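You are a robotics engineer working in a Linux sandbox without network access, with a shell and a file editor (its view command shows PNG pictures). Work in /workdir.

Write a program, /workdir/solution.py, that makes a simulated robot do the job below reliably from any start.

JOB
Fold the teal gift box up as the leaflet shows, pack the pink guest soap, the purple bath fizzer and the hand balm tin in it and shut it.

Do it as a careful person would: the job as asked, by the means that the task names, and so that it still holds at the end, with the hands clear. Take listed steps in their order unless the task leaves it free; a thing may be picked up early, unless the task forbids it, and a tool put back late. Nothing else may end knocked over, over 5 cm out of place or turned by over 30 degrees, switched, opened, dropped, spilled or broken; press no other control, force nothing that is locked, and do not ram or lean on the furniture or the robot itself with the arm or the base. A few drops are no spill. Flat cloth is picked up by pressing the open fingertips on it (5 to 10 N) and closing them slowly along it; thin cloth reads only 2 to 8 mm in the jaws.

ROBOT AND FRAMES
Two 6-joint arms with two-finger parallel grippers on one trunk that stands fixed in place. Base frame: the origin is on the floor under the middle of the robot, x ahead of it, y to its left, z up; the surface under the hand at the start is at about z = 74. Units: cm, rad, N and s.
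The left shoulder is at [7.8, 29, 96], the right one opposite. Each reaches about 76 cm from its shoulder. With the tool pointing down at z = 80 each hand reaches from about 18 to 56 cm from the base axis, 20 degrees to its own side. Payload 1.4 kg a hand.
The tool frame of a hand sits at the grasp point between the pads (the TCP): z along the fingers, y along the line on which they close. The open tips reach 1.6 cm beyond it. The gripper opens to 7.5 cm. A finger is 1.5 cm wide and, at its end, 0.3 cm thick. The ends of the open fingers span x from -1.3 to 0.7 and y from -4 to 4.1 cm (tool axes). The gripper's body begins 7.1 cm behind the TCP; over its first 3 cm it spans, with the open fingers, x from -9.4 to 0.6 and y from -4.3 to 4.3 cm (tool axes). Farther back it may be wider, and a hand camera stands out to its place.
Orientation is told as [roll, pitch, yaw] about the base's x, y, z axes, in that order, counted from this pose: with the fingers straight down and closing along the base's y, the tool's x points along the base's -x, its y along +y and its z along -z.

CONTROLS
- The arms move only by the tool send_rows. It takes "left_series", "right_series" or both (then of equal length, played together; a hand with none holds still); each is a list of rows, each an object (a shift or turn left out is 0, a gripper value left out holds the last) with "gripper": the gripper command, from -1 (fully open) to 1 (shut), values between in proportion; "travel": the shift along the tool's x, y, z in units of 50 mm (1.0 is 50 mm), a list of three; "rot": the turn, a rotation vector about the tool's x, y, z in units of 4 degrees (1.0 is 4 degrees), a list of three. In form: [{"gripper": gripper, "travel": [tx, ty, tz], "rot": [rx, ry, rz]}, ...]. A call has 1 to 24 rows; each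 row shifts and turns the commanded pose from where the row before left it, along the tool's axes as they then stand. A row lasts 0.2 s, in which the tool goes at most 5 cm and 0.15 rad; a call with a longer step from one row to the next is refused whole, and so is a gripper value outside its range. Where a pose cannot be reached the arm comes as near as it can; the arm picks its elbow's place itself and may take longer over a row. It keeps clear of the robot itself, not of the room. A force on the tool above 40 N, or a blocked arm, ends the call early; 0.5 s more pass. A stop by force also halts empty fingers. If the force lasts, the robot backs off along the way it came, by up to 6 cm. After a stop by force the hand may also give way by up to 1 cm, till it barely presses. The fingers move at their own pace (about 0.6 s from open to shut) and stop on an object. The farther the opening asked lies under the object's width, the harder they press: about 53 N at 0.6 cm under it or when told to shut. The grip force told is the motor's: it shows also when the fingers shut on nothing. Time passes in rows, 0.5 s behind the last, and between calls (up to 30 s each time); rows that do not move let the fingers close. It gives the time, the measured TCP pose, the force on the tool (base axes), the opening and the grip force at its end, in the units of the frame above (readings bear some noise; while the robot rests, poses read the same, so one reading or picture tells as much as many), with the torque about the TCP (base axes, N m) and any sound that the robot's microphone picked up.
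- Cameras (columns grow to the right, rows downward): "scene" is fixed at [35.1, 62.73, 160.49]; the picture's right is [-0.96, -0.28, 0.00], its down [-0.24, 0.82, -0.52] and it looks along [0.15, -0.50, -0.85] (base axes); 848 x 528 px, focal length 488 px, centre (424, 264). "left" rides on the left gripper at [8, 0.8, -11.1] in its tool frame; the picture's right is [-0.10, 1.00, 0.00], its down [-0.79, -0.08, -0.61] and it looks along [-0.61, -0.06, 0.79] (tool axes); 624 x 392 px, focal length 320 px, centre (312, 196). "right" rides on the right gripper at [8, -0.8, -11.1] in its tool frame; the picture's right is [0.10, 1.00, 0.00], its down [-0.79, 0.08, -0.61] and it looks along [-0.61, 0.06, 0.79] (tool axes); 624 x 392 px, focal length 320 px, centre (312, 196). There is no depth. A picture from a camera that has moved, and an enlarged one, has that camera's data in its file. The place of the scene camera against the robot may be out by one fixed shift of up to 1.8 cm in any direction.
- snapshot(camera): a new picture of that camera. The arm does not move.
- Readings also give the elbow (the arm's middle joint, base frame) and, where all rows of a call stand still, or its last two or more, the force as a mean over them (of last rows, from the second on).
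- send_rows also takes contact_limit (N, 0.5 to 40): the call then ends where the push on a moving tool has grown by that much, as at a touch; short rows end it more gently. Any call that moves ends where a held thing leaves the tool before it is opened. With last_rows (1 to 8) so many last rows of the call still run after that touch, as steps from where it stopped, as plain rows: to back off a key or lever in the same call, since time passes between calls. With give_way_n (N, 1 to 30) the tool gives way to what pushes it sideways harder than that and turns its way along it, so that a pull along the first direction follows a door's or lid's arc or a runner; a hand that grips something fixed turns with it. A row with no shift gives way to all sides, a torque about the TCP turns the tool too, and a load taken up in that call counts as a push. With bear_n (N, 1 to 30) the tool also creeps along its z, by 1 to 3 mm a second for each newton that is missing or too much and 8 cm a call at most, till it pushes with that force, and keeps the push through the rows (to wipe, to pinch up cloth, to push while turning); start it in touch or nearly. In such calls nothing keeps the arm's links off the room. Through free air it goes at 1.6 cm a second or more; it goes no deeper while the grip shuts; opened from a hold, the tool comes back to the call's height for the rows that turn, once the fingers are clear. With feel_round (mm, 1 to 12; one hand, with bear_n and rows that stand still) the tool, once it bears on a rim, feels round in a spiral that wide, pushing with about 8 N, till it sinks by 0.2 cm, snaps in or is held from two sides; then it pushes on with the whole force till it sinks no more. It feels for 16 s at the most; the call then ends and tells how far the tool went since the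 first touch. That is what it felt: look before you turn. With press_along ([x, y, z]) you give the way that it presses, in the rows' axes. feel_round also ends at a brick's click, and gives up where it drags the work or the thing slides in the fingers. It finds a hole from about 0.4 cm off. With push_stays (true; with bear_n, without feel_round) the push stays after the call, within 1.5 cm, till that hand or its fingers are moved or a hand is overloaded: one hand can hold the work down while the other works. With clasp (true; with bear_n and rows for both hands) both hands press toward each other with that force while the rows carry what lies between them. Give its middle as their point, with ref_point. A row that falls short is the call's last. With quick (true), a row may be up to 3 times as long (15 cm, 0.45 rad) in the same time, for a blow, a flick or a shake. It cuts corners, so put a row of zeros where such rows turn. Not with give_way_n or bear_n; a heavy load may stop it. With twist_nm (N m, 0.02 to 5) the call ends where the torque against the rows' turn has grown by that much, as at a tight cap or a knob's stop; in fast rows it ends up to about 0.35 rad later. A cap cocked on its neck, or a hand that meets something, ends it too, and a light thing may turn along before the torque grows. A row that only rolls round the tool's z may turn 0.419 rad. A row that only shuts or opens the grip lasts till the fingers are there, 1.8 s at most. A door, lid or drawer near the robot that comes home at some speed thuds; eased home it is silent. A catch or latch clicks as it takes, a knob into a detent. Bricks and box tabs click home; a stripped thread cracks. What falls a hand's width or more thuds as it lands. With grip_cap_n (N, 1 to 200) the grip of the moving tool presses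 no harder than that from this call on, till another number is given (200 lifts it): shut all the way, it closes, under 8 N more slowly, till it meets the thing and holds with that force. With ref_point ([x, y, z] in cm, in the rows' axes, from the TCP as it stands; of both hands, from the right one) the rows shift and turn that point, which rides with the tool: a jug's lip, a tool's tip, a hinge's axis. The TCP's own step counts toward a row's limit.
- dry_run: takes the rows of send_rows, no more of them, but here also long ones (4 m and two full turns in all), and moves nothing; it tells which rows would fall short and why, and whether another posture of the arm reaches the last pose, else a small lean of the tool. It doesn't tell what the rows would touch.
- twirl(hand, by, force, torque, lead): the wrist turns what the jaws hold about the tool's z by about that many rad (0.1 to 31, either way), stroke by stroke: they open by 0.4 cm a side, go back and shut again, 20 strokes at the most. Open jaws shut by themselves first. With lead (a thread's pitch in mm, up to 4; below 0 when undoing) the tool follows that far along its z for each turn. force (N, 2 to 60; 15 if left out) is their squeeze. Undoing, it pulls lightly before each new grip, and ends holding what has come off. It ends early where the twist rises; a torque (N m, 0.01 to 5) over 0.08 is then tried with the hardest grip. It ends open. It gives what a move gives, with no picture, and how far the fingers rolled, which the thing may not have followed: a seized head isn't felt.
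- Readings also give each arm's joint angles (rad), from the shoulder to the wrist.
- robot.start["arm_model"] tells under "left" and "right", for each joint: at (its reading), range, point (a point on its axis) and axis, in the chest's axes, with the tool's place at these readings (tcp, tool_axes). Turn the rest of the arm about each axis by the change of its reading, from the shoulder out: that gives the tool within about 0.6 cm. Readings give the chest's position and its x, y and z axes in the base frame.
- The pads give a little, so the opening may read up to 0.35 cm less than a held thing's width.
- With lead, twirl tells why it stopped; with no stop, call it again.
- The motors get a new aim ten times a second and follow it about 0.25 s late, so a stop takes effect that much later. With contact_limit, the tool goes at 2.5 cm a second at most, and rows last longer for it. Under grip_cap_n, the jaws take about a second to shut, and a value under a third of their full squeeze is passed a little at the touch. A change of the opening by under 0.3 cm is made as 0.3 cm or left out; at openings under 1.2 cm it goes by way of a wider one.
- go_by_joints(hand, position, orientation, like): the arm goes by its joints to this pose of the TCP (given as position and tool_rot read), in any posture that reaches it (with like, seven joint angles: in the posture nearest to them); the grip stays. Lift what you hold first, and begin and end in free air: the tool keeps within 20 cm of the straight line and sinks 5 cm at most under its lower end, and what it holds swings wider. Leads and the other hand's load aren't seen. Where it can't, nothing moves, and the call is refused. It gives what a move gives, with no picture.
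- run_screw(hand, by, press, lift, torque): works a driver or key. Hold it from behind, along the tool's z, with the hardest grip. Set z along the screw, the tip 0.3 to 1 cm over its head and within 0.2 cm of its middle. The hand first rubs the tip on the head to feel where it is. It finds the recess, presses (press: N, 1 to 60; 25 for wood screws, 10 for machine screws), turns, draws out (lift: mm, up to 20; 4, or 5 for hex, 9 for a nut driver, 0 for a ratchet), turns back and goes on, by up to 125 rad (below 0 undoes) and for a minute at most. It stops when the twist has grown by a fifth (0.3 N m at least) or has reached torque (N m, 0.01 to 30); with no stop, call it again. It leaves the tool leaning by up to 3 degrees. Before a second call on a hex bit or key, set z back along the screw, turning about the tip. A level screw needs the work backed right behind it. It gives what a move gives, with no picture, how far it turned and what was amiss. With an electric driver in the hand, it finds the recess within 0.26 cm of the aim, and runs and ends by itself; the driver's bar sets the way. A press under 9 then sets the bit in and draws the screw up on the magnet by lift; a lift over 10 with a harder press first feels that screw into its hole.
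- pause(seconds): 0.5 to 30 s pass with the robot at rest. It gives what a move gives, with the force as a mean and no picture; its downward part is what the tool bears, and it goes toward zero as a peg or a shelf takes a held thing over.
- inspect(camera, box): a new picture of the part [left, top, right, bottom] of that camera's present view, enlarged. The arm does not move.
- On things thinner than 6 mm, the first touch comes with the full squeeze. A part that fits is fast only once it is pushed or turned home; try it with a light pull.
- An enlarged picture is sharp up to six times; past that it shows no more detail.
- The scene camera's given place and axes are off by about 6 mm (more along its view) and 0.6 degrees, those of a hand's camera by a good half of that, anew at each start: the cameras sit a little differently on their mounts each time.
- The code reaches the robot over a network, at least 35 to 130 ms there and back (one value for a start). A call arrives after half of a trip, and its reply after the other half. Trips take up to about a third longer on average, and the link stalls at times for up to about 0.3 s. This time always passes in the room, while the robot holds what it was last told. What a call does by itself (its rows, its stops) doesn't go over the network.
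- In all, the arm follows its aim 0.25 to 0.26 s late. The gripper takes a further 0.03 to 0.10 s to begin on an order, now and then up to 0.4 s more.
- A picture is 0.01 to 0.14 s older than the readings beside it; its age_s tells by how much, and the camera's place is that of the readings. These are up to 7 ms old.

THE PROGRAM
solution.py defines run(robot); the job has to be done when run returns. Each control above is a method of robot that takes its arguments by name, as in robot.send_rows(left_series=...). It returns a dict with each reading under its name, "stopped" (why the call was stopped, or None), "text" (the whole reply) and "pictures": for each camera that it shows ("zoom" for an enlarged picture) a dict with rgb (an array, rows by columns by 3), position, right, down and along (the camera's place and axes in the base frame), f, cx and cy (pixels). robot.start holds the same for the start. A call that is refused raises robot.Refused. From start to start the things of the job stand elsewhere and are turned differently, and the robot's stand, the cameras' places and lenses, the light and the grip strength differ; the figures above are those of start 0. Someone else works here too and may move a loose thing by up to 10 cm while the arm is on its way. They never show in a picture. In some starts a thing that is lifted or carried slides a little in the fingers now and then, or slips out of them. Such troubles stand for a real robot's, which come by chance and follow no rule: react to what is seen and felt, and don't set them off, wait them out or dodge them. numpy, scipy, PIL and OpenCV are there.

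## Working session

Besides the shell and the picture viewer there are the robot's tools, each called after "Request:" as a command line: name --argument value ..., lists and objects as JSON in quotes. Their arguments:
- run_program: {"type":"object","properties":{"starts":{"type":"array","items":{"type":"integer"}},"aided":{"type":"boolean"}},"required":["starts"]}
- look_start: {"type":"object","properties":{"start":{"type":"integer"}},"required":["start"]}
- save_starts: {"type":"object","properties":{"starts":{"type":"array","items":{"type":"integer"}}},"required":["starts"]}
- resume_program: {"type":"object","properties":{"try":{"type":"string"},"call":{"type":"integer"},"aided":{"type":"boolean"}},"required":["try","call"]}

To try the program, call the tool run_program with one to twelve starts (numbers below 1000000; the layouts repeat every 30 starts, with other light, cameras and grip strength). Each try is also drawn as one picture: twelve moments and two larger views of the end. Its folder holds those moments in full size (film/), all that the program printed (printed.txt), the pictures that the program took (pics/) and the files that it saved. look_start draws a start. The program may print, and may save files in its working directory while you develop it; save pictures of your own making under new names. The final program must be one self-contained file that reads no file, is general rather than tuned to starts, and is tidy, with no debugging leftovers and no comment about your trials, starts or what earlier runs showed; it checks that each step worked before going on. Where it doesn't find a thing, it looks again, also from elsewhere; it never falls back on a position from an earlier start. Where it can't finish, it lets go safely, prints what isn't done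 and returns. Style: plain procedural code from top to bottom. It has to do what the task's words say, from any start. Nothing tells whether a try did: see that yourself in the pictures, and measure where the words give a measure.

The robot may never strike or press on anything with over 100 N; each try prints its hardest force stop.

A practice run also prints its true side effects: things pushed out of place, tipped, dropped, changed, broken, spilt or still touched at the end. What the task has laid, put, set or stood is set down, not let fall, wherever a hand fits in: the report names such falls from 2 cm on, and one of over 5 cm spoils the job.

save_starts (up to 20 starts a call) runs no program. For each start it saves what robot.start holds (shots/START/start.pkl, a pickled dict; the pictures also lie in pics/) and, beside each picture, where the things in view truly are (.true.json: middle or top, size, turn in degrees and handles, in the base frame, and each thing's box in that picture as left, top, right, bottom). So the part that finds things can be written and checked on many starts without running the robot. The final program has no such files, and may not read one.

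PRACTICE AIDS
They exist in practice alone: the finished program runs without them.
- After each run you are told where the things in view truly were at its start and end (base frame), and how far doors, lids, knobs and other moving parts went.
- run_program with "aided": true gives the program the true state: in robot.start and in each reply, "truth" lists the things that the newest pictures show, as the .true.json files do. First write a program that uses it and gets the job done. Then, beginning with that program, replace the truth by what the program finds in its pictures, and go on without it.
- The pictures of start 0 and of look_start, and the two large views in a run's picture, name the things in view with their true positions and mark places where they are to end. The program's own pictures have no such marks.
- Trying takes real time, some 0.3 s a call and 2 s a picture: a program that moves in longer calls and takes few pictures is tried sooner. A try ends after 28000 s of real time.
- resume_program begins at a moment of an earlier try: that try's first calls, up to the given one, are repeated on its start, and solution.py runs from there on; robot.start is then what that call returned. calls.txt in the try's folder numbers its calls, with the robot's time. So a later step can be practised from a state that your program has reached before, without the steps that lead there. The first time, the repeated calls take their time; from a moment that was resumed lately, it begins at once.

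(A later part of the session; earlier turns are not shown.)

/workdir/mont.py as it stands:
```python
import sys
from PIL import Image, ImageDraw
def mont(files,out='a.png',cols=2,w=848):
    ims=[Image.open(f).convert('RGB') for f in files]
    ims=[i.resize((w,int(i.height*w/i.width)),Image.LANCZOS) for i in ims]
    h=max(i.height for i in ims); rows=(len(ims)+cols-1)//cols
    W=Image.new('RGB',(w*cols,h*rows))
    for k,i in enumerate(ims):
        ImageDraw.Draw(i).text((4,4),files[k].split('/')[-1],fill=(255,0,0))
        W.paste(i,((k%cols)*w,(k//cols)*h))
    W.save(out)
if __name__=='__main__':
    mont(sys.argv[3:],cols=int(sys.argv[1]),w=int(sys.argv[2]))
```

```bash
cd /workdir && cat src/c_vis.py src/d_move.py
```

```text
# ---------------------------------------------------------------- pictures

def camera_pose(picture):
    u, _, vt = np.linalg.svd(np.stack([picture["right"], picture["down"], picture["along"]], axis=1))
    return pose(u @ vt, picture["position"])


def pixels(picture, points):
    """Pixel places of points given in the camera's frame."""
    depth = np.maximum(points[..., 2:], 0.5)
    return points[..., :2] / depth * picture["f"] + (picture["cx"] - 0.5, picture["cy"] - 0.5)


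def sample(image, places):
    flat = places.reshape(-1, places.shape[-2], 2).astype(np.float32)
    values = cv2.remap(image, flat[..., 0], flat[..., 1], cv2.INTER_LINEAR, borderMode=cv2.BORDER_REPLICATE)
    return values.reshape(places.shape[:-1] + image.shape[2:])


def tealness(picture):
    rgb = cv2.GaussianBlur(picture["rgb"].astype(np.float32), (0, 0), 0.8) + 6
    return np.log(rgb[..., 1] / rgb[..., 0])


def covered(poses, eye, points, short_of=None):
    """Which rays from the eye through the points meet a panel (at least `short_of` cm before the point)."""
    hit = np.zeros(len(points), bool)
    for name, T in poses.items():
        back = inv(T)
        e, p = apply(back, eye), apply(back, points)
        t = (THICK / 2 - e[2]) / (p[:, 2] - e[2] + 1e-9)
        ok = (t > 0) & ~hit
        if short_of is not None:
            ok &= (1 - t) * np.linalg.norm(p - e, axis=1) > short_of
        at = (e + t[ok, None] * (p[ok] - e))[:, :2]
        within = inside(at, PANELS[name]["outline"])
        if name == "floor":
            within &= ~(inside(at, SLOTS[0]) | inside(at, SLOTS[1]))
        hit[ok] |= within
    return hit


def fit_flat(picture, view, level, reaches=(24, 12, 6, 3, 3)):
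    """view: box frame -> camera frame"""
    teal = tealness(picture)
    h, w = teal.shape
    poses = panel_poses({})
    use = ~RIM["crease"]
    at0, out = RIM["at"][use], RIM["out"][use]
    for reach in reaches:
        eye = inv(view)[:3, 3]
        at = at0 + np.where(((eye - at0) * out).sum(1) > 0, -1, 1)[:, None] * UP * THICK / 2
        P = apply(view, at)
        uv = pixels(picture, P)
        tang = pixels(picture, apply(view, at + 0.1 * np.cross(UP, out))) - uv
        n = np.stack([tang[:, 1], -tang[:, 0]], 1)
        n /= np.linalg.norm(n, axis=1)[:, None]
        n *= np.sign(((pixels(picture, apply(view, at + 0.1 * out)) - uv) * n).sum(1))[:, None]
        ok = (P[:, 2] > 3) & (uv > 3).all(1) & (uv < (w - 4, h - 4)).all(1)
        ok &= ~covered(poses, eye, at0 + 0.4 * out)
        P, uv, n = P[ok], uv[ok], n[ok]
        steps = np.arange(-reach - 3, reach + 3.1, 0.5)
        prof = sample(teal, uv[:, None] + n[:, None] * steps[:, None])
        inner, outer = prof[:, :-12], prof[:, 12:]
        good = (inner > level[0]) & (outer < level[1])
        drop = (prof[:, 4:-8] - prof[:, 8:-4]) * good
        drop = drop * (1 - 0.3 * np.abs(steps[6:-6]) / reach)
        k = drop.argmax(1)
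        found = drop.max(1) > 0.15
        d = steps[6:-6][k]
        P, n, d = P[found], n[found], d[found]
        g = np.c_[n, -(n * P[:, :2]).sum(1) / P[:, 2]] * (picture["f"] / P[:, 2:])
        J = np.c_[g, np.cross(P, g)]
        x = np.zeros(6)
        for scale in (reach, reach / 2, reach / 4, max(reach / 6, 0.7)):
            wt = 1 / (1 + ((J @ x - d) / scale) ** 2) ** 2
            x = np.linalg.solve(J.T @ (J * wt[:, None]) + np.diag([1, 1, 1, 400, 400, 400]) * 0.5, J.T @ (wt * d))
        view = pose(turn(x[3:]), x[:3]) @ view
    res = J @ x - d
    return view, (np.abs(res) < 1.2).sum(), ok.sum(), np.median(np.abs(res))


# ---------------------------------------------------------------- moving

STIFFNESS = np.array([80.0, 80, 80, 10, 10, 10])          # of the joints' control, N m per rad
FLEX = np.radians([0.15, 0.05, 0.02, 0.6, 0.55, 0.4])      # beyond the motors, rad per N m
FRICTION = np.array([0.4, 0.7, 0.7, 0.06, 0.06, 0.06])    # N m
NO_PUSH = np.zeros(3)


def connect(robot):
    start = robot.start
    rig = {"robot": robot, "reply": start,
           "arm": {h: make_arm(start, h) for h in HANDS},
           "command": {h: read_pose(start, h) for h in HANDS},
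           "width": {h: start[h + "_grip_width"] for h in HANDS},
           "dq": {h: np.zeros(6) for h in HANDS}, "aim": {}, "tip": {h: TIP for h in HANDS}}
    return rig


def motor_torque(rig, hand):
    q = read_joints(rig["reply"], hand)
    return STIFFNESS * (solve_joints(rig["arm"][hand], rig["command"][hand], q)[0] - q)


def joints(rig, hand):
    """The true joint angles."""
    return read_joints(rig["reply"], hand) + rig["dq"][hand] - FLEX * motor_torque(rig, hand)


def actual(rig, hand):
    arm, reply = rig["arm"][hand], rig["reply"]
    return forward(arm, joints(rig, hand))[0] @ inv(forward(arm, read_joints(reply, hand))[0]) @ read_pose(reply, hand)


def levers(arm, q, tip):
    """Joint torques (N m) per newton at the fingertips."""
    T, points, axes = forward(arm, q)
    return np.cross(axes, apply(T, tip) - points) / 100


def felt(rig, hand):
    """The force that the fingertips exert, from how far the joints lag behind their command."""
    lever = levers(rig["arm"][hand], read_joints(rig["reply"], hand), rig["tip"][hand])
    return np.linalg.lstsq(lever / FRICTION[:, None], motor_torque(rig, hand) / FRICTION, rcond=None)[0]


def aimed(rig, hand):
    return rig["aim"].get(hand) or (actual(rig, hand), NO_PUSH, rig["width"][hand])


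def limits(rig, hand):
    """The range of the true joint angles that moves are planned in: short of the ends, the elbow never straight."""
    span = rig["arm"][hand]["range"] + rig["dq"][hand][:, None] + (0.05, -0.05)
    span[2, 0] = 0.55
    return span


def command_for(rig, hand, q, push):
    """The pose to command so that the arm stands at the true joint angles q and exerts the force `push`."""
    arm = rig["arm"][hand]
    return forward(arm, q - rig["dq"][hand] + levers(arm, q, rig["tip"][hand]) @ push * (1 / STIFFNESS + FLEX))[0]


def rows_between(A, B, step=4.9, twist=0.145):
    d = inv(A) @ B
    return max(1, int(np.ceil(max(np.linalg.norm(d[:3, 3]) / step, np.linalg.norm(turn_vec(d[:3, :3])) / twist) - 1e-6)))


def send(rig, commands, **options):
    """Plays equally long lists of (commanded pose, opening) for one or both hands."""
    rows = {h: [] for h in commands}
    for goals in zip(*commands.values()):
        count = max(rows_between(rig["command"][h], goal) for h, (goal, _) in zip(commands, goals))
        for hand, (goal, width) in zip(commands, goals):
            first = rig["command"][hand]
            for t in (np.arange(count) + 1) / count:
                step = inv(rig["command"][hand]) @ blend(first, goal, t)
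                rig["command"][hand], rig["width"][hand] = blend(first, goal, t), width
                rows[hand].append({"travel": (step[:3, 3] / 5).tolist(), "gripper": float(np.clip(1 - width / 3.75, -1, 1)),
                                   "rot": (np.degrees(turn_vec(step[:3, :3])) / 4).tolist()})
    for first in range(0, len(rows[hand]), 24):
        rig["reply"] = rig["robot"].send_rows(**{h + "_series": r[first:first + 24] for h, r in rows.items()}, **options)
        if rig["reply"]["stopped"] or "short" in rig["reply"]["text"]:
            log("  STOP", rig["reply"]["time_s"], rig["reply"]["stopped"], [l[:200] for l in rig["reply"]["text"].split("\n") if "short" in l])
            for hand in HANDS if rig["reply"]["stopped"] else commands:
                rig["command"][hand] = read_pose(rig["reply"], hand)
                rig["aim"].pop(hand, None)
            return False
    return True


def glide(rig, paths, step=2.5, **options):
    """Moves through waypoints (tool pose, force to exert, opening or None), `step` cm a row."""
    commands = {h: [] for h in paths}
    last = {h: aimed(rig, h) for h in paths}
    q = {h: joints(rig, h) for h in paths}
    for k in range(max(len(p) for p in paths.values())):
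        goals = {h: p[min(k, len(p) - 1)] for h, p in paths.items()}
        goals = {h: (T, push, last[h][2] if width is None else width) for h, (T, push, width) in goals.items()}
        count = max(max(rows_between(last[h][0], goals[h][0], step, min(0.13, 0.08 * step + 0.03)),
                        int(np.ceil(np.linalg.norm(goals[h][1] - last[h][1]) / (4 * step)))) for h in paths)
        for h in paths:
            (A, push_a, width_a), (B, push_b, width_b) = last[h], goals[h]
            for t in (np.arange(count) + 1) / count:
                q[h], miss = solve_joints(rig["arm"][h], blend(A, B, t), q[h], limits(rig, h))
                if miss > 0.3 and t == 1: log("  MISS", h, round(miss, 1), q[h])
                commands[h].append((command_for(rig, h, q[h], push_a + t * (push_b - push_a)), width_a + t * (width_b - width_a)))
        last = goals
    rig["aim"].update(last)
    return send(rig, commands, **options)
```

```bash
cd /workdir && cat exph.py; cat exp.py
```

```text
import pickle
np.set_printoptions(precision=2,suppress=True,linewidth=200)
LOG=open('log.txt','w')
def log(*a): print(*a,file=LOG,flush=True)
SHORT={'left side':'side-','right side':'side+','left front ear':'fe-','right front ear':'fe+','left back ear':'be-','right back ear':'be+','front wall':'front','wall top':'top','inner wall':'inner','back wall':'back','lid':'lid','left lid wing':'wing-','right lid wing':'wing+','lid flap':'flap'}
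class Count:
    def __init__(s,robot,n=0): s.r=robot; s.n=n; s.start=robot.start; s.Refused=robot.Refused; s.truth={}; s.note(robot.start)
    def note(s,r):
        for t in r.get('truth',[]): s.truth[t['name']]=t
        for l in r.get('text','').split('\n'):
            if any(w in l.lower() for w in ('click','thud','sound','heard','crack')): log('  SOUND',l[:200])
    def __getattr__(s,k):
        f=getattr(s.r,k)
        def g(**kw):
            s.n+=1; r=f(**kw); s.note(r); return r
        return g
def save(rig,name):
    pickle.dump(({k:v for k,v in rig.items() if k!='robot'},rig['robot'].n,rig['robot'].truth),open(f'cp_{name}.pkl','wb')); log('CP',name,'call',rig['robot'].n,'t',rig['reply']['time_s'])
def restore(robot,run,name):
    rig,n,truth=pickle.load(open(f'/workdir/runs/{run}/cp_{name}.pkl','rb')); rig['robot']=Count(robot,n); rig['robot'].truth={**truth,**rig['robot'].truth}; rig['reply']=robot.start if 'left_position' in robot.start else rig['reply']
    return rig
def angs(rig): return {SHORT[t['name'][14:]]:t['now'] for t in rig['robot'].truth.values() if 'now' in t}
def ang(rig,n): return angs(rig)[n]
def boxnow(rig,off=(-.77,.31)):
    b=rig['robot'].truth['teal gift box']; return flat_pose(b['centre'][0]+off[0]*.96-off[1]*.29,b['centre'][1]+off[0]*.29+off[1]*.96,b['yaw'])
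def st(rig,B,tag='',hands=HANDS):
    r=rig['reply']; s=f"{r['time_s']:.0f} {tag}"
    for h in hands:
        s+=f" {h[0].upper()}{apply(inv(B)@actual(rig,h),rig['tip'][h])} F{np.round(B[:3,:3].T@felt(rig,h),1)}"
    b=rig['robot'].truth['teal gift box']; D=inv(B)@boxnow(rig)
    s+=f" box{D[:2,3].round(1)} {yaw_of(D):.0f} t{b['tilt']}"
    A=angs(rig); old=rig.get('old',{})
    s+=' '+' '.join(f"{k}={v:.1f}" for k,v in A.items() if abs(v-old.get(k,0))>.25); rig['old']={k:(v if abs(v-old.get(k,0))>.25 else old.get(k,0)) for k,v in A.items()}
    log(s)
def zoom(rig,P,half=60):
    sc=rig['scene']; uv=pixels(sc,apply(inv(camera_pose(sc)),np.array([P])))[0]
    rig['robot'].inspect(camera='scene',box=[int(uv[0]-half*1.6),int(uv[1]-half),int(uv[0]+half*1.6),int(uv[1]+half)])
def begin18(robot):
    rig=connect(robot); rig['robot']=Count(robot); rig['scene']=robot.start['pictures']['scene']
    rig['dq']={'left':np.radians([-0.76,1.26,-0.39,2.69,1.25,7.1]),'right':np.radians([0.09,-0.29,1.57,-0.81,-1.15,-5.56])}
    return rig,flat_pose(41.6,11.6,16.8)@pose(None,(-.77,.31,0))
def swing(R,lean,toward): return turn(cross(heading(toward),UP)*np.radians(lean))@R
def lowtip(R,y=0): return np.array([-.55*np.sign(R[2,0]),y,1.6])
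def W(B,p,R,F=(0,0,0),tip=TIP,w=None): return (B@tool_at(p,R,tip),B[:3,:3]@np.array(F,float),w)
def P(T,w=None): return (T,NO_PUSH,w)
def tipnow(rig,B,h): return apply(inv(B)@actual(rig,h),rig['tip'][h])
def best_joints(arm,T,q0,lim=None):
    best=None
    for roll in (q0[5],-1.4,0,1.4):
        q,miss=solve_joints(arm,T,np.r_[q0[:5],roll],lim)
        if best is None or miss<best[1]-.05: best=(q,miss)
        if miss<.05: break
    return best
def transit(rig,goals,z=11):
    paths={}
    for h,(T,_,w) in goals.items():
        arm=rig['arm'][h]; A=actual(rig,h); A1=A.copy(); A1[2,3]=max(A[2,3],TABLE+z+1.6); T1=T.copy(); T1[2,3]=max(T[2,3],TABLE+z+1.6)
        qa=solve_joints(arm,A1,joints(rig,h),limits(rig,h))[0]; qb=best_joints(arm,T1,qa,limits(rig,h))[0]
        paths[h]=[P(A),P(forward(arm,qa)[0])]+[P(forward(arm,qa+t*(qb-qa))[0],w) for t in (.25,.5,.75,1)]+[P(T)]
    glide(rig,paths,3.5)
def away(rig,h):
    s=1 if h=='left' else -1
    transit(rig,{h:P(tool_at((36,s*30,92),aim(180,15,0)))})
def hold(rig,B,h,at,R,n=20,z=.3,zt=11):
    tip=rig['tip'][h]=lowtip(R)
    transit(rig,{h:W(B,(*at,z+1.5),R,tip=tip,w=0)},zt)
    glide(rig,{h:[W(B,(*at,z),R,tip=tip),W(B,(*at,z),R,(0,0,-n),tip)]},.8); st(rig,B,'press',[h])
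def lift(rig,B,h,name,c,out,L,R,w=7.5,push=8,pre=1,lift_n=1.0,r=4.1,w1=2.5):
    o=heading(out); c=np.array([*c,.13]); s=np.sign(R[:,1]@o)
    tip=rig['tip'][h]=lowtip(R,w/2*s)
    V=lambda p,F=(0,0,0),w=w: W(B,p,R,F,lowtip(R,w/2*s),w)
    transit(rig,{h:V(c+o*(L+1.8)+UP*1.5)})
    for k in range(pre+1):
        glide(rig,{h:[V(c+o*(L+1.8)+UP*.7),V(c+o*(L+1.8)-UP*.4),V(c+o*(L+1.8)-UP*.4,(0,0,-3))]},1)
        z0=tipnow(rig,B,h)[2]; st(rig,B,f'land el{joints(rig,h)[2]:.2f}',[h])
        p=c+o*(L-1.2); p[2]=z0
        glide(rig,{h:[V(tipnow(rig,B,h),-2.5*UP-2*o),V(p,-2.5*UP-2.5*o)]},.8); p=tipnow(rig,B,h); st(rig,B,'slide',[h])
        glide(rig,{h:[V(p,-push*o-2*UP)]},.8); p=tipnow(rig,B,h); cc=p-o*L; st(rig,B,'in',[h])
        def way(a):
            t=np.radians(a); d=o*np.cos(t)+UP*np.sin(t); n=UP*np.cos(t)-o*np.sin(t); k=np.clip((a-35)/45,0,1)
            return V(cc+d*(L+k*(r-L)),n*lift_n*min(1.3+a*.31,5.5-k*2)-d*push*np.clip((60-a)/40,0,1),w+k*(w1-w))
        if k<pre:
            glide(rig,{h:[way(3)]},.4); st(rig,B,'pre',[h])
            glide(rig,{h:[V(tipnow(rig,B,h)+o)]},.4); st(rig,B,'off',[h])
    for aa in ((5,10),(15,20),(30,35),(50,60,70,80)):
        glide(rig,{h:[way(a) for a in aa]},.5)
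        if aa[-1]==80: rig['tip'][h]=lowtip(R,w1/2*s)
        st(rig,B,f'up{aa[-1]}',[h])
    return cc+UP*.13
def arc(rig,B,h,c,o,w,r,R,a0,a1,f0,f1,step=1.0):
    path=[]
    for a in np.linspace(a0,a1,int(abs(a1-a0)/12)+2)[1:]:
        t=np.radians(a); d=o*np.cos(t)+w*np.sin(t); n=w*np.cos(t)-o*np.sin(t)
        path.append(W(B,c+d*r-n*.13,R,n*(f0+(f1-f0)*(a-a0)/(a1-a0)),rig['tip'][h]))
    glide(rig,{h:path},step)
    p=tipnow(rig,B,h)-c
    st(rig,B,f'arc{a1} at{np.degrees(np.arctan2(p@w,p@o))%360:.0f} r{np.hypot(p@w,p@o):.1f}',[h])
def overbend(rig,B,h,c,out,R,top):
    o=heading(out)
    arc(rig,B,h,c,o,UP,4.1,R,80,top,3.5,3.5)
    arc(rig,B,h,c,o,UP,4.1,R,top,top-75,3.5,0)
def ear(rig,B,h,s,e,R,tops,r=3.8,z=3.2,f=.8):
    rig['tip'][h]=TIP
    c=np.array([s*9.65,e*7.9,z]); o=np.array([0,e,0.]); w=np.array([-s,0,0.])
    at=lambda a,F=0: W(B,c+r*(o*np.cos(np.radians(a))+w*np.sin(np.radians(a))),R,F*(w*np.cos(np.radians(a))-o*np.sin(np.radians(a))),w=0)
    transit(rig,{h:at(-50)},9); a=-50
    for top in tops:
        glide(rig,{h:[at(x,f*(x>0)) for x in np.linspace(a,top,8)]},1.2)
        p=tipnow(rig,B,h)-c; st(rig,B,f'ear{top} at{np.degrees(np.arctan2(p@w,p@o)):.0f} r{np.hypot(p@w,p@o):.1f}',[h]); a=top-75
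        glide(rig,{h:[at(x) for x in np.linspace(top,a,5)]},1.2); st(rig,B,'  rest',[])
def catch(rig,B,h,edge,out,R,w,push):
    o=heading(out); e=np.array([*edge,.13]); s=np.sign(R[:,1]@o)
    tip=rig['tip'][h]=lowtip(R,w/2*s)
    V=lambda p,F=(0,0,0): W(B,p,R,F,tip,w)
    transit(rig,{h:V(e+o*1.8+UP*1.5)},8)
    glide(rig,{h:[V(e+o*1.8-UP*.3),V(e+o*1.8-UP*.3,(0,0,-3))]},1)
    p=tipnow(rig,B,h); q=e-o*1.2; q[2]=p[2]
    glide(rig,{h:[V(p,-2.5*UP-2*o),V(q,-2.5*UP-2.5*o)]},.8); p=tipnow(rig,B,h); st(rig,B,'slide',[h])
    glide(rig,{h:[V(p,-push*o-1.5*UP)]},.8); st(rig,B,'in',[h])
    return tipnow(rig,B,h)
def tilt(rig,B,h,edge,out,R,top=25,L=24.55,push=4.5,w=7.5):
    o=heading(out); cc=catch(rig,B,h,edge,out,R,w,push)-o*L
    def way(a,f):
        t=np.radians(a); d=o*np.cos(t)+UP*np.sin(t); n=UP*np.cos(t)-o*np.sin(t)
        return W(B,cc+d*L,R,n*f-d*push,rig['tip'][h])
    glide(rig,{h:[way(1,.5),way(5,.8),way(15,1.2),way(top,1.2)]},1); st(rig,B,'tilt',[h])
    glide(rig,{h:[way(15,.6),way(4,0)]},1.5); st(rig,B,'down',[h])
    glide(rig,{h:[W(B,tipnow(rig,B,h)+o*1.5,R,tip=rig['tip'][h])]},1); st(rig,B,'off',[h])
def fold(rig,B,h,c,out,L,R,w=4,push=5,lift_n=1.,r=4.1,w1=2.5,a0=0):
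    o=heading(out); s=np.sign(R[:,1]@o); cc=catch(rig,B,h,np.array(c)+o[:2]*L,out,R,w,push)-o*L
    def way(a):
        t=np.radians(a); d=o*np.cos(t)+UP*np.sin(t); n=UP*np.cos(t)-o*np.sin(t); k=np.clip((a-35)/45,0,1); ww=w+k*(w1-w)
        return W(B,cc+d*(L+k*(r-L)),R,n*lift_n*min(.3+a*.25,4.5-k*1)-d*push*np.clip((60-a)/40,0,1),lowtip(R,ww/2*s),ww)
    for aa in ((5,10,15,20),(30,35),(50,60,70,80)):
        glide(rig,{h:[way(a) for a in aa]},.6)
        if aa[-1]==80: rig['tip'][h]=lowtip(R,w1/2*s)
        st(rig,B,f'up{aa[-1]}',[h])
    return cc+UP*.13
LONG={'fe-':'front ear-','fe+':'front ear+','be-':'back ear-','be+':'back ear+'}
def folds(rig): return {LONG.get(k,k):v for k,v in angs(rig).items()}
def ear(rig,B,h,s,e,R,tops,r=3.8,up=3.4,f=.8,back=90):
    rig['tip'][h]=TIP; sg='+-'[s<0]; name=('front' if e<0 else 'back')+' ear'+sg; F0=folds(rig)
    def at(a,F=0):
        T=panel_poses({**F0,name:a})[name]
        return W(B,apply(T,[s*(9.65+up),e*(7.9+r),-.5]),R,F*T[:3,2],w=0)
    transit(rig,{h:at(-30)},9); a=-30
    for top in tops:
        glide(rig,{h:[at(x,f*(x>0)) for x in np.linspace(a,top,int(abs(top-a)/20)+2)]},1.2)
        st(rig,B,f'ear{top} want{apply(inv(B)@at(top)[0],TIP)}',[h]); a=top-back
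        glide(rig,{h:[at(x) for x in np.linspace(top,a,5)]},1.5); st(rig,B,'  rest',[])
def pinch_pose(folds,name,point,into,camera):
    z=np.array([*heading(into)[:2],0]); x=cross(UP,z); x*=np.sign(x[:2]@camera)
    return panel_poses(folds)[name]@pose(np.stack([x,cross(z,x),z],1),(*point,THICK/2))
def back_off(T,d): return T@pose(None,(0,0,-d))
def grip(rig,h,w,cap=None,rows=1):
    T,F,_=aimed(rig,h); rig['aim'][h]=(T,F,w)
    send(rig,{h:[(rig['command'][h],w)]*rows},**({'grip_cap_n':cap} if cap else {}))
    log('  grip',h,rig['reply'][h+'_grip_width'],rig['reply'][h+'_gripper_force'])
def see(rig): rig['robot'].snapshot(camera='scene')
def drag_by_wall(rig,B,B2,h,v=4):
    G=pinch_pose({'side-':ang(rig,'side-')},'side-',(-14.5,v),0,(0,1 if h=='left' else -1)); rig['tip'][h]=TIP
    transit(rig,{h:P(back_off(B@G,4),4)},8); glide(rig,{h:[P(B@G)]},1.5); grip(rig,h,0,25); st(rig,B,'pinched',[h])
    glide(rig,{h:[P(blend(B,B2,t)@G) for t in np.linspace(0,1,5)]},1.2); st(rig,B2,'dragged',[h])
    grip(rig,h,3); glide(rig,{h:[P(back_off(B2@G,4))]},2); st(rig,B2,'left',[h])
def twist_ear(rig,B,h,s,e,tops,lean=15,a0=0,side=86):
    sg='+-'[s<0]; name=('front' if e<0 else 'back')+' ear'+sg; rig['tip'][h]=TIP; S=ang(rig,'side'+sg)
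    def G(a,S): return B@(pinch_pose({'side+':S,name:a},name,(14.4,e*10.9),180+e*lean,(0,e)) if s>0 else pinch_pose({'side-':S,name:a},name,(-14.4,e*10.9),0,(0,-e)))
    T=G(a0,side); T[:3,3]=G(0,S)[:3,3]
    transit(rig,{h:P(back_off(T,4),4)},8); glide(rig,{h:[P(T)]},1.5); st(rig,B,'around',[h]); grip(rig,h,0,20); st(rig,B,'pinched',[h])
    a=a0
    for top in tops:
        glide(rig,{h:[P(G(x,side)) for x in np.linspace(a,top,int(abs(top-a)/15)+2)]},1.5); st(rig,B,f'to{top}',[h]); a=top
    grip(rig,h,3); glide(rig,{h:[P(back_off(G(a,side),4))]},2); st(rig,B,'left',[h])

def park(rig,h): transit(rig,{h:P(tool_at((32,30*(1 if h=='left' else -1),92),aim(130 if h=='left' else 230,0,0)))})
def look(rig,B,tag='look',half=80): see(rig); zoom(rig,apply(B,(0,-3,2)),half); st(rig,B,tag,[])
def tilt_by_wall(rig,B,h,crease_v,top,v=4):
    G=pinch_pose({'side-':80},'side-',(-14.4,v),0,(0,1 if h=='left' else -1)); rig['tip'][h]=TIP
    transit(rig,{h:P(back_off(B@G,4),4)},8); glide(rig,{h:[P(B@G)]},1.5); grip(rig,h,0,25); st(rig,B,'pinched',[h])
    def way(a,f=2): return (B@about(np.array([0,crease_v,.13]),np.radians([-np.sign(crease_v)*a,0,0]))@G,UP*f,None)
    glide(rig,{h:[way(a) for a in np.linspace(0,top,5)]},1.5); st(rig,B,'tilted',[h])
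    glide(rig,{h:[way(a,0) for a in np.linspace(top,0,5)]},1.5); st(rig,B,'down',[h])
    grip(rig,h,3); glide(rig,{h:[P(back_off(B@G,4))]},2); st(rig,B,'left',[h])
def crush(rig,B,h,c,out,R,goal=160,r=4.3):
    o=heading(out); arc(rig,B,h,c,o,UP,r,R,70,138,0,5)
    for f in (12,17,21,25,29):
        p=tipnow(rig,B,h)-c; a=np.degrees(np.arctan2(p@UP,p@o))
        if a>goal: break
        t=np.radians(a+5); n=unit(UP*np.cos(t)-o*np.sin(t)-.3*UP)
        glide(rig,{h:[W(B,c+r*(o*np.cos(t)+UP*np.sin(t)),R,n*f,rig['tip'][h])]},.8); st(rig,B,f'force{f} from{a:.0f}',[h])
    arc(rig,B,h,c,o,UP,r,R,150,140,3,3); arc(rig,B,h,c,o,UP,r,R,140,75,2,0)
def twist_ear(rig,B,h,s,e,tops,lean=15,a0=None,side=86):
    sg='+-'[s<0]; name=('front' if e<0 else 'back')+' ear'+sg; rig['tip'][h]=TIP; S=ang(rig,'side'+sg); A=folds(rig)[name]
    def G(a,S): return B@(pinch_pose({'side+':S,name:a},name,(14.4,e*10.9),180+e*lean,(0,e)) if s>0 else pinch_pose({'side-':S,name:a},name,(-14.4,e*10.9),0,(0,-e)))
    for a0 in np.arange(A,60,4):
        T=G(a0,side); T[:3,3]=G(A,S)[:3,3]
        if best_joints(rig['arm'][h],back_off(T,2),joints(rig,h),limits(rig,h))[1]<.3: break
    log('  ear',name,A,a0)
    transit(rig,{h:P(back_off(T,4),4.5)},8); glide(rig,{h:[P(T)]},1.5); st(rig,B,'around',[h]); grip(rig,h,0,20); st(rig,B,'pinched',[h])
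    a=a0
    for top in tops:
        glide(rig,{h:[P(G(x,side)) for x in np.linspace(a,top,int(abs(top-a)/15)+2)]},1.5); st(rig,B,f'to{top}',[h]); a=top
    grip(rig,h,2.5); glide(rig,{h:[P(back_off(G(a,side),4))]},2); st(rig,B,'left',[h])
def tilt_by_wall(rig,B,h,crease_v,top,v=5.5):
    G=pinch_pose({'side-':85},'side-',(-14.4,v),-22,(0,1)); rig['tip'][h]=TIP
    transit(rig,{h:P(back_off(B@G,4),4)},8); glide(rig,{h:[P(B@G)]},1.5); grip(rig,h,0,25); st(rig,B,'pinched',[h])
    def way(a,f=2): return (B@about(np.array([0,crease_v,.13]),np.radians([-np.sign(crease_v)*a,0,0]))@G,UP*f,None)
    glide(rig,{h:[way(a) for a in np.linspace(0,top,5)]},1.5); st(rig,B,'tilted',[h])
    glide(rig,{h:[way(a,0) for a in np.linspace(top,0,5)]},1.5); st(rig,B,'down',[h])
    grip(rig,h,3); glide(rig,{h:[P(back_off(B@G,4))]},2); st(rig,B,'left',[h])
def retreat(rig,h,d=6): glide(rig,{h:[P(back_off(actual(rig,h),.5)),P(back_off(actual(rig,h),d))]},2.5)
def under(rig,B,h,edge,out,R,depth=1.5):
    o=heading(out); e=np.array([*edge,0]); tip=rig['tip'][h]=TIP
    V=lambda p,F=(0,0,0): W(B,p,R,F,tip,0)
    glide(rig,{h:[V(e+o*2+UP*2),V(e+o*2),V(e+o*2,(0,0,-2.5))]},1)
    p=tipnow(rig,B,h); q=e-o*depth; q[2]=p[2]
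    glide(rig,{h:[V(p,-2*UP-2*o),V(q,-2*UP-2*o)]},.8); st(rig,B,'under',[h])

def run(robot):
    rig=restore(robot,'034_start18','ears'); B=boxnow(rig); h='right'
    retreat(rig,h,3); R=aim(270,42,90); glide(rig,{h:[W(B,(1,-11.3,1.5),R,tip=lowtip(R)),W(B,(1,-11.3,.3),R,tip=lowtip(R)),W(B,(1,-11.3,.3),R,(0,0,-18),lowtip(R))]},.8)
    tilt_by_wall(rig,B,'left',-8.15,40)
    R=swing(aim(180,25,90),8,0); retreat(rig,h); rig['tip'][h]=TIP
    transit(rig,{h:W(B,(-2,-22,6),R,w=0)}); rig['robot'].snapshot(camera='right'); st(rig,B,'seen',[h]); B=boxnow(rig)
    hold(rig,B,'left',(2,2),aim(90,40,270),22)
    under(rig,B,h,(-2,-19.1),270,R)
    c=np.array([-2,-8.15,.13])
    for a0,a1 in ((0,20),(20,40),(40,60),(60,80)):
        arc(rig,B,h,c,heading(270),UP,9.3,R,a0,a1,2,2)
    if ang(rig,'front')<50: return
    R=aim(180,14,0); s=np.sign(R[1,1]); p=tipnow(rig,B,h)
    glide(rig,{h:[W(B,p,R,(0,2,0))]},1)
    tip=rig['tip'][h]=lowtip(R,4.0*s)
    glide(rig,{h:[W(B,p+(0,.3,0),R,(0,2,0),tip,7.5)]},.6); st(rig,B,'opened',[h])
    save(rig,'front')
    c=np.array([-2,-8.15,5.43])
    for a0,a1,f in ((-10,10,3),(10,25,5),(25,40,6),(40,55,6),(55,70,6)):
        arc(rig,B,h,c,UP,heading(90),4.3,R,a0,a1,f,f)
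    save(rig,'over')
    retreat(rig,'left',12); st(rig,B,'alone',[h]); rig['robot'].snapshot(camera='right')
    for a0,a1,f in ((70,85,6),(85,100,6),(100,115,6),(115,130,5),(130,145,5)):
        arc(rig,B,h,c,UP,heading(90),4.3,R,a0,a1,f,f)
    rig['robot'].snapshot(camera='right')
```

```bash
cd /workdir && cat design.py dev.py build.py lg.sh; cat runs/036_start18/log.txt; ls runs/036_start18/pics runs/036_start18/film
```

```text
from dev import *
from scipy.spatial import cKDTree
START=pickle.load(open('shots/0/start.pkl','rb'))
ARM={h:make_arm(START,h) for h in HANDS}
Q0={h:read_joints(START,h) for h in HANDS}
def hand_cloud(w):
    pts=[]
    for z in np.arange(1.6,-7.2,-0.6):
        xlo=np.interp(-z,[-1.6,3.2,4.5,5.5,8],[-0.5,-5,-8,-9.4,-9.4])
        t=np.interp(-z,[-1.6,1.5,5.6,7],[0.2,0.7,2.4,4.3])
        for x in np.linspace(xlo,0.6,max(2,int((0.6-xlo)/0.8))):
            for s in (1,-1):
                pts.append((x,s*min(4.5,max(t,w/2+min(t,0.9))),z)); pts.append((x,s*w/2,z))
    for z in (-7.1,-8.6,-10.1):
        for x in np.linspace(-9.4,0.6,9):
            for y in np.linspace(-4.3,4.3,7): pts.append((x,y,z))
    for z in np.arange(-10,-24,-1.5):
        for a in np.arange(0,6.28,0.5): pts.append((-4.4+3.3*np.cos(a),3.3*np.sin(a),z))
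    for x in (6.5,8,9.7):
        for y in (-2.1,0,2.1):
            for z in (-10.3,-12,-13.8): pts.append((x,y,z))
    for x in np.arange(0,7,1.2):
        for y in (-1.5,1.5): pts.append((x,y,-13.5))
    return np.array(pts)
CL={}
def cloud(h,T,w):
    if w not in CL: CL[w]=hand_cloud(w)
    return apply(T,CL[w])
def ik(h,T):
    q,miss=solve_joints(ARM[h],T,Q0[h])
    if miss>0.05:
        az=np.arctan2(T[1,3]-ARM[h]['point'][0][1],T[0,3]-6)
        for roll in (-1.5,0,1.5):
            q1=Q0[h].copy(); q1[5]=roll
            q2,m2=solve_joints(ARM[h],T,q1)
            if m2<miss: q,miss=q2,m2
    r=ARM[h]['range']; marg=np.minimum(q-r[:,0],r[:,1]-q)
    return q,miss,marg
def stretch(h,q):
    _,p,a=forward(ARM[h],q)
    return np.linalg.norm(np.cross(p[3]-p[1],a[1]))
def report(h,T,tag=''):
    q,miss,marg=ik(h,T)
    return f"{tag} {h[0]} miss{miss:.1f} marg{marg.min():.2f}(j{marg.argmin()}) str{stretch(h,q):.1f} q{q}"
def gap(Tl,wl,Tr,wr):
    return cKDTree(cloud('left',Tl,wl)).query(cloud('right',Tr,wr))[0].min()
def box_cloud(B,folds,names=None):
    pts=[]
    for n,T in panel_poses(folds).items():
        if names and n not in names: continue
        o=PANELS[n]['outline']; lo,hi=o.min(0),o.max(0)
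        g=np.array([(a,b) for a in np.arange(lo[0]+.01,hi[0],.5) for b in np.arange(lo[1]+.01,hi[1],.5)])
        g=g[inside(g,o)]; pts.append(apply(B@T,np.c_[g,np.full(len(g),.13)]))
    return np.vstack(pts)
if 0:
    for h in HANDS:
        print(ARM[h]['range'].T); T,p,a=forward(ARM[h],Q0[h]); print(Q0[h]); print(apply(inv(T),p)); print(p)
    print(np.linalg.norm(np.cross(p[2]-p[1],a[1])),np.linalg.norm(np.cross(p[3]-p[2],a[1])))
    for y in (0,4,8):
        for f in (180,200,270):
            print(report('right',tool_at((40,y,74.3),aim(f)),f'hold {y} {f}'))
    for x,y in ((55.7,10),(55.7,15),(53.7,15),(24.3,12),(22,12)):
        s=1 if x>40 else -1
        for f,l2 in ((90,0),(90,20),(90,35),(270,0),(270,20)):
            R=turn(np.array([-1.,0,0])*np.radians(l2))@aim(f,8,180 if s>0 else 0)
            tip=np.array([0,2*np.sign(R[0,1]*s),1.6])
            T=tool_at((x,y,74),R,tip); c=cloud('left',T,4)
            print(report('left',T,f'side {x},{y} f{f} l{l2}'),'minx',c[:,0].min().round(1))
def swing(R,lean,toward): return turn(cross(heading(toward),UP)*np.radians(lean))@R
def lowtip(R,y=0): return np.array([-.55*np.sign(R[2,0]),y,1.6])
STIFF=np.array([80.0,80,80,10,10,10])
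def commanded(h,T,tip,F,dq=0):
    q=ik(h,T)[0]; _,p,a=forward(ARM[h],q); J=np.cross(a,apply(T,tip)-p)/100
    return forward(ARM[h],q-dq+J@F/STIFF)[0]
def compl(h,T,tip):
    q=ik(h,T)[0]; _,p,a=forward(ARM[h],q); J=np.cross(a,apply(T,tip)-p)/100
    return 100*J.T@(J/STIFF[:,None])
def check(B,folds,hands,skip=()):
    """hands: {h:(p,R,tip,w,F)} in the box frame"""
    s=''; C={}; A={}
    bc=box_cloud(B,folds); bc=bc[bc[:,2]>TABLE+.6]; tree=cKDTree(bc) if len(bc) else None
    for h,(p,R,tip,w,F) in hands.items():
        T=B@tool_at(p,R,tip); q,miss,marg=ik(h,T); marg[2]=9
        C[h]=(commanded(h,T,tip,B[:3,:3]@np.array(F,float)),w); A[h]=(T,w)
        c=cloud(h,T,w); far=np.linalg.norm(c-apply(T,tip),axis=1)>2.5
        low=c[(c[:,2]<90)&(c[:,2]>78)]
        s+=f"{h[0]}:el{q[2]:.1f} m{marg.min():.1f}j{marg.argmin()} x{low[:,0].min():.0f} z{c[far,2].min()-74:.1f} b{tree.query(c[far])[0].min() if tree else 9:.1f}{' MISS' if miss>.1 else ''} "
    if len(hands)==2: s+=f"gap{gap(*C['left'],*C['right']):.1f}/{gap(*A['left'],*A['right']):.1f}"
    return s
def holder(p,R,n=20): return ((*p,.3),R,lowtip(R),0,(0,0,-n))
def folder(c,out,L,R,a,w,F,r=None):
    o=heading(out); t=np.radians(a); d=o*np.cos(t)+UP*np.sin(t); n=UP*np.cos(t)-o*np.sin(t)
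    return (np.array([*c,.13])+d*(r or L),R,lowtip(R,w/2*np.sign(R[:,1]@o)),w,n*F[0]-d*F[1])
def pinch_pose(folds,name,point,into,camera):
    z=np.array([*heading(into)[:2],0]); x=cross(UP,z); x*=np.sign(x[:2]@camera)
    return panel_poses(folds)[name]@pose(np.stack([x,cross(z,x),z],1),(*point,THICK/2))
def pin(T,w=0): return (T[:3,3],T[:3,:3],np.zeros(3),w,(0,0,0))
import json,glob,pickle,numpy as np,cv2
from PIL import Image
for _f in ['a_core','b_model','c_vis']:
    exec(compile(open(f'/workdir/src/{_f}.py').read(),_f,'exec'))
np.set_printoptions(precision=2,suppress=True,linewidth=170)
def load(f):
    p=json.load(open(f[:-4]+'.json')); p={k:(np.array(v) if isinstance(v,list) else v) for k,v in p.items()}; p['rgb']=np.array(Image.open(f).convert('RGB')); return p
def true_box(things):
    T={t['name']:t for t in things}; b=T['teal gift box']
    # refine by pivots
    return flat_pose(b['centre'][0],b['centre'][1],b['yaw'])
def start_truth(s):
    th=[]
    for c in ['scene','left','right']: th+=json.load(open(f'/workdir/shots/{s}/pics/000_{c}.true.json'))['things']
    return th
def draw(p,view,folds={},col=(255,0,0),im=None):
    im=p['rgb'].copy() if im is None else im
    for n,T in panel_poses(folds).items():
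        o=PANELS[n]['outline']; P=apply(view@T,np.c_[o,np.full(len(o),THICK/2)])
        if (P[:,2]<1).any(): continue
        cv2.polylines(im,[(pixels(p,P)*16).astype(np.int32)],True,col,1,cv2.LINE_AA,4)
    return im
import sys
parts=[open(f'/workdir/src/{f}.py').read() for f in ['a_core','b_model','c_vis','d_move']]
parts+=[open(f).read() for f in sys.argv[1:]]
open('/workdir/solution.py','w').write(''.join(parts))
#!/bin/bash
d=$(ls -d /workdir/runs/* | tail -1); sed -E 's/ +/ /g; s/\[ /[/g; s/ \]/]/g' $d/log.txt
  grip left 0.23 24.4
250 pinched L[-9.98  5.01  3.3 ] F[-0.1  0.1 -0.1] box[0. 0.] -0 t0 side-=85.2
253 tilted L[-10.05  -0.13  11.25] F[-0.   0.5  2. ] box[-0.  -1.8] -0 t39 side-=83.5 fe-=77.0 front=35.5 back=-2.0 top=3.8 lid=-0.7 side+=79.8 fe+=72.1
255 down L[-9.99  5.07  3.39] F[ 0.1 -0.6 -0.4] box[0. 0.] -0 t0 side-=85.1 fe-=71.5 front=0.1 back=-0.2 top=1.4 lid=0.1 side+=78.8 fe+=69.6
  grip left 3.04 0.1
257 left L[-10.42   6.51   6.54] F[-1.6  1.2  4.9] box[0. 0.] -0 t0 
263 seen R[ -2.02 -21.82   6.34] F[ 0.2  0.4 -1. ] box[0. 0.] -0 t0 front=7.0
268 press L[ 1.5   1.92 -0.14] F[  1.    0.5 -20.2] box[0. 0.] -0 t0 
272 under R[ -2.56 -19.12  -0.26] F[ 0.6  6.4 -7.2] box[0. 0.] -0 t0 top=0.3
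274 arc20 at15 r10.5 R[ -2.49 -18.3    2.84] F[ 0.3  3.7 -0.2] box[-0.   0.1] -0 t0 front=21.1 top=3.2 inner=2.7
275 arc40 at35 r9.9 R[ -2.48 -16.2    5.84] F[ 0.5  3.4 -0.2] box[-0.   0.1] -0 t0 side-=81.4 fe-=73.8 front=34.8 top=9.0 inner=7.9 side+=78.4 fe+=69.9
276 arc60 at59 r9.4 R[ -2.44 -12.97   8.16] F[0.6 2.1 0.1] box[-0.   0.1] -0 t0 side-=77.6 fe-=78.6 front=53.7 top=10.7 inner=9.6 side+=74.2 fe+=76.3
278 arc80 at80 r9.4 R[-2.34 -9.76  9.37] F[0.2 1.6 0.1] box[-0.   0.1] -0 t0 fe-=85.7 front=75.8 top=7.8 inner=6.8 fe+=84.9
281 opened R[-2.63 -8.74  9.35] F[0.3 0.7 1.1] box[-0.   0.1] -0 t0 fe-=88.2 front=84.7 top=5.8 inner=5.1 fe+=87.9
CP front call 133 t 281.2
282 arc10 at16 r4.6 R[-2.28 -6.92  9.85] F[ 0.   1.5 -0.2] box[-0.   0.1] -0 t0 fe-=93.1 front=91.1 top=8.2 inner=6.9 fe+=92.5
283 arc25 at32 r4.8 R[-2.31 -5.61  9.55] F[ 0.2  3.  -1.8] box[-0.   0.1] -0 t0 side-=77.3 fe-=109.9 front=94.3 top=13.5 inner=11.5 fe+=105.6
284 arc40 at46 r5.0 R[-2.31 -4.61  8.89] F[ 0.2  3.  -2.9] box[-0.   0.1] -0 t0 fe-=113.3 front=94.8 top=24.7 inner=13.3 fe+=107.7
285 arc55 at57 r5.2 R[-2.31 -3.8   8.22] F[ 0.5  2.2 -4.5] box[-0.   0.1] -0 t0 fe-=113.0 top=37.3 fe+=107.4
286 arc70 at67 r5.1 R[-2.28 -3.43  7.4 ] F[ 0.6  1.3 -6.2] box[-0.   0.1] -0 t0 fe-=109.7 front=94.2 top=48.1 inner=13.7 side+=76.8 fe+=110.3
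CP over call 138 t 286.3
288 alone R[-2.31 -3.43  7.4 ] F[ 0.6  1.3 -6.2] box[-0.   0.1] -0 t0 top=48.5
290 arc85 at74 r5.0 R[-2.11 -3.36  6.78] F[ 0.7  0.4 -8.4] box[-0.   0.1] -0 t0 side-=79.5 fe-=111.4 front=93.5 top=55.9 inner=14.3 side+=79.3 fe+=111.7
290 arc100 at80 r4.9 R[-2.09 -3.28  6.27] F[  1.3  -0.2 -10.4] box[-0.   0.1] -0 t0 side-=80.8 fe-=112.5 top=54.7 inner=23.7 side+=80.7 fe+=112.8
292 arc115 at85 r4.9 R[-2.11 -3.25  5.83] F[  1.8  -1.1 -12.2] box[-0.   0.1] -0 t0 side-=81.3 fe-=111.8 front=93.1 top=46.3 inner=39.6 side+=81.2 fe+=112.2
293 arc130 at87 r4.8 R[-2.32 -3.31  5.64] F[  2.2  -1.1 -12.8] box[-0.   0.1] -0 t0 side-=81.8 front=92.8 top=45.7 inner=42.8 side+=81.8
294 arc145 at88 r4.9 R[-2.28 -3.25  5.58] F[  2.8  -2.2 -13.7] box[-0.   0.1] -0 t0 side-=82.2 fe-=111.5 top=45.3 inner=44.8 side+=82.2 fe+=111.9
runs/036_start18/film:
00_84s.png
01_95s.png
02_107s.png
03_122s.png
04_143s.png
05_160s.png
06_172s.png
07_193s.png
08_217s.png
09_246s.png
10_274s.png
11_294s.png

runs/036_start18/pics:
157_right.json
157_right.png
176_right.json
176_right.png
182_right.json
182_right.png
```

View /workdir/start0/pics/000_scene.png

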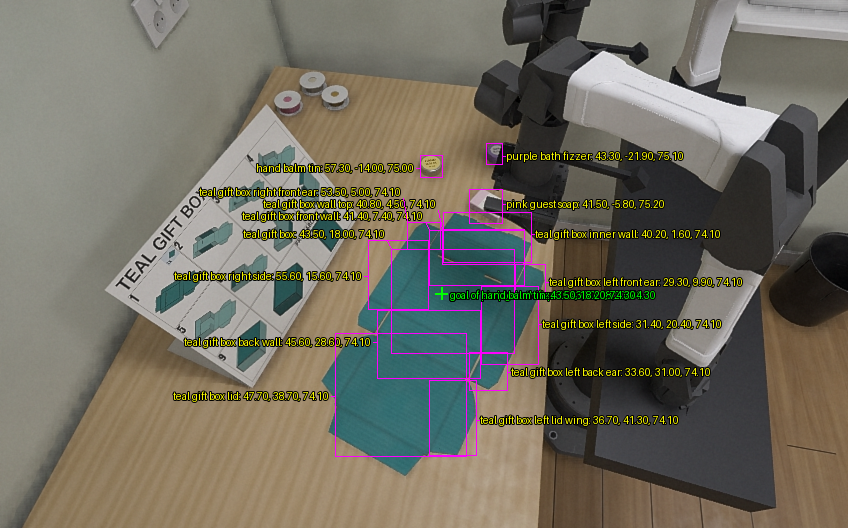

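```bash
cd /workdir && ls pics start0/pics runs | tr '\n' ' '; ls runs/00[1-4]*/pics | head -60 | tr '\n' ' '; python3 mont.py 2 700 runs/036_start18/pics/157_right.png runs/036_start18/pics/176_right.png runs/036_start18/pics/182_right.png runs/036_start18/film/11_294s.png
```

```text
pics:  runs: 002_start0 003_start0 004_start0 004_start18 004_start2 005_start0 006_start0 007_start0 008_start0 009_start0 010_start18 011_start18 012_start18 013_start18 014_start18 015_start18 016_start18 017_start18 018_start18 019_start18 020_start18 021_start18 022_start18 023_start18 024_start18 025_start18 026_start18 027_start18 028_start18 029_start18 030_start18 031_start18 032_start18 033_start18 034_start18 035_start18 036_start18  start0/pics: 000_left.json 000_left.png 000_right.json 000_right.png 000_scene.json 000_scene.png runs/002_start0/pics: 000_left.json 000_left.png 000_right.json 000_right.png 000_scene.json 000_scene.png 001_zoom.json 001_zoom.png 002_zoom.json 002_zoom.png 003_zoom.json 003_zoom.png 004_zoom.json 004_zoom.png 005_zoom.json 005_zoom.png 006_zoom.json 006_zoom.png 007_zoom.json 007_zoom.png 008_zoom.json 008_zoom.png 009_zoom.json 009_zoom.png  runs/003_start0/pics: 000_left.json 000_left.png 000_right.json 000_right.png 000_scene.json 000_scene.png 035_scene.json 035_scene.png 036_left.json 036_left.png 046_zoom.json 046_zoom.png 047_left.json 047_left.png 048_right.json 048_right.png 050_left.json 050_left.png 051_zoom.json 051_zoom.png  runs/004_start0/pics: 000_left.json 000_left.png 000_right.json 000_right.png 000_scene.json 000_scene.png 003_left.json 003_left.png 006_left.json 006_left.png 008_left.json 
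```

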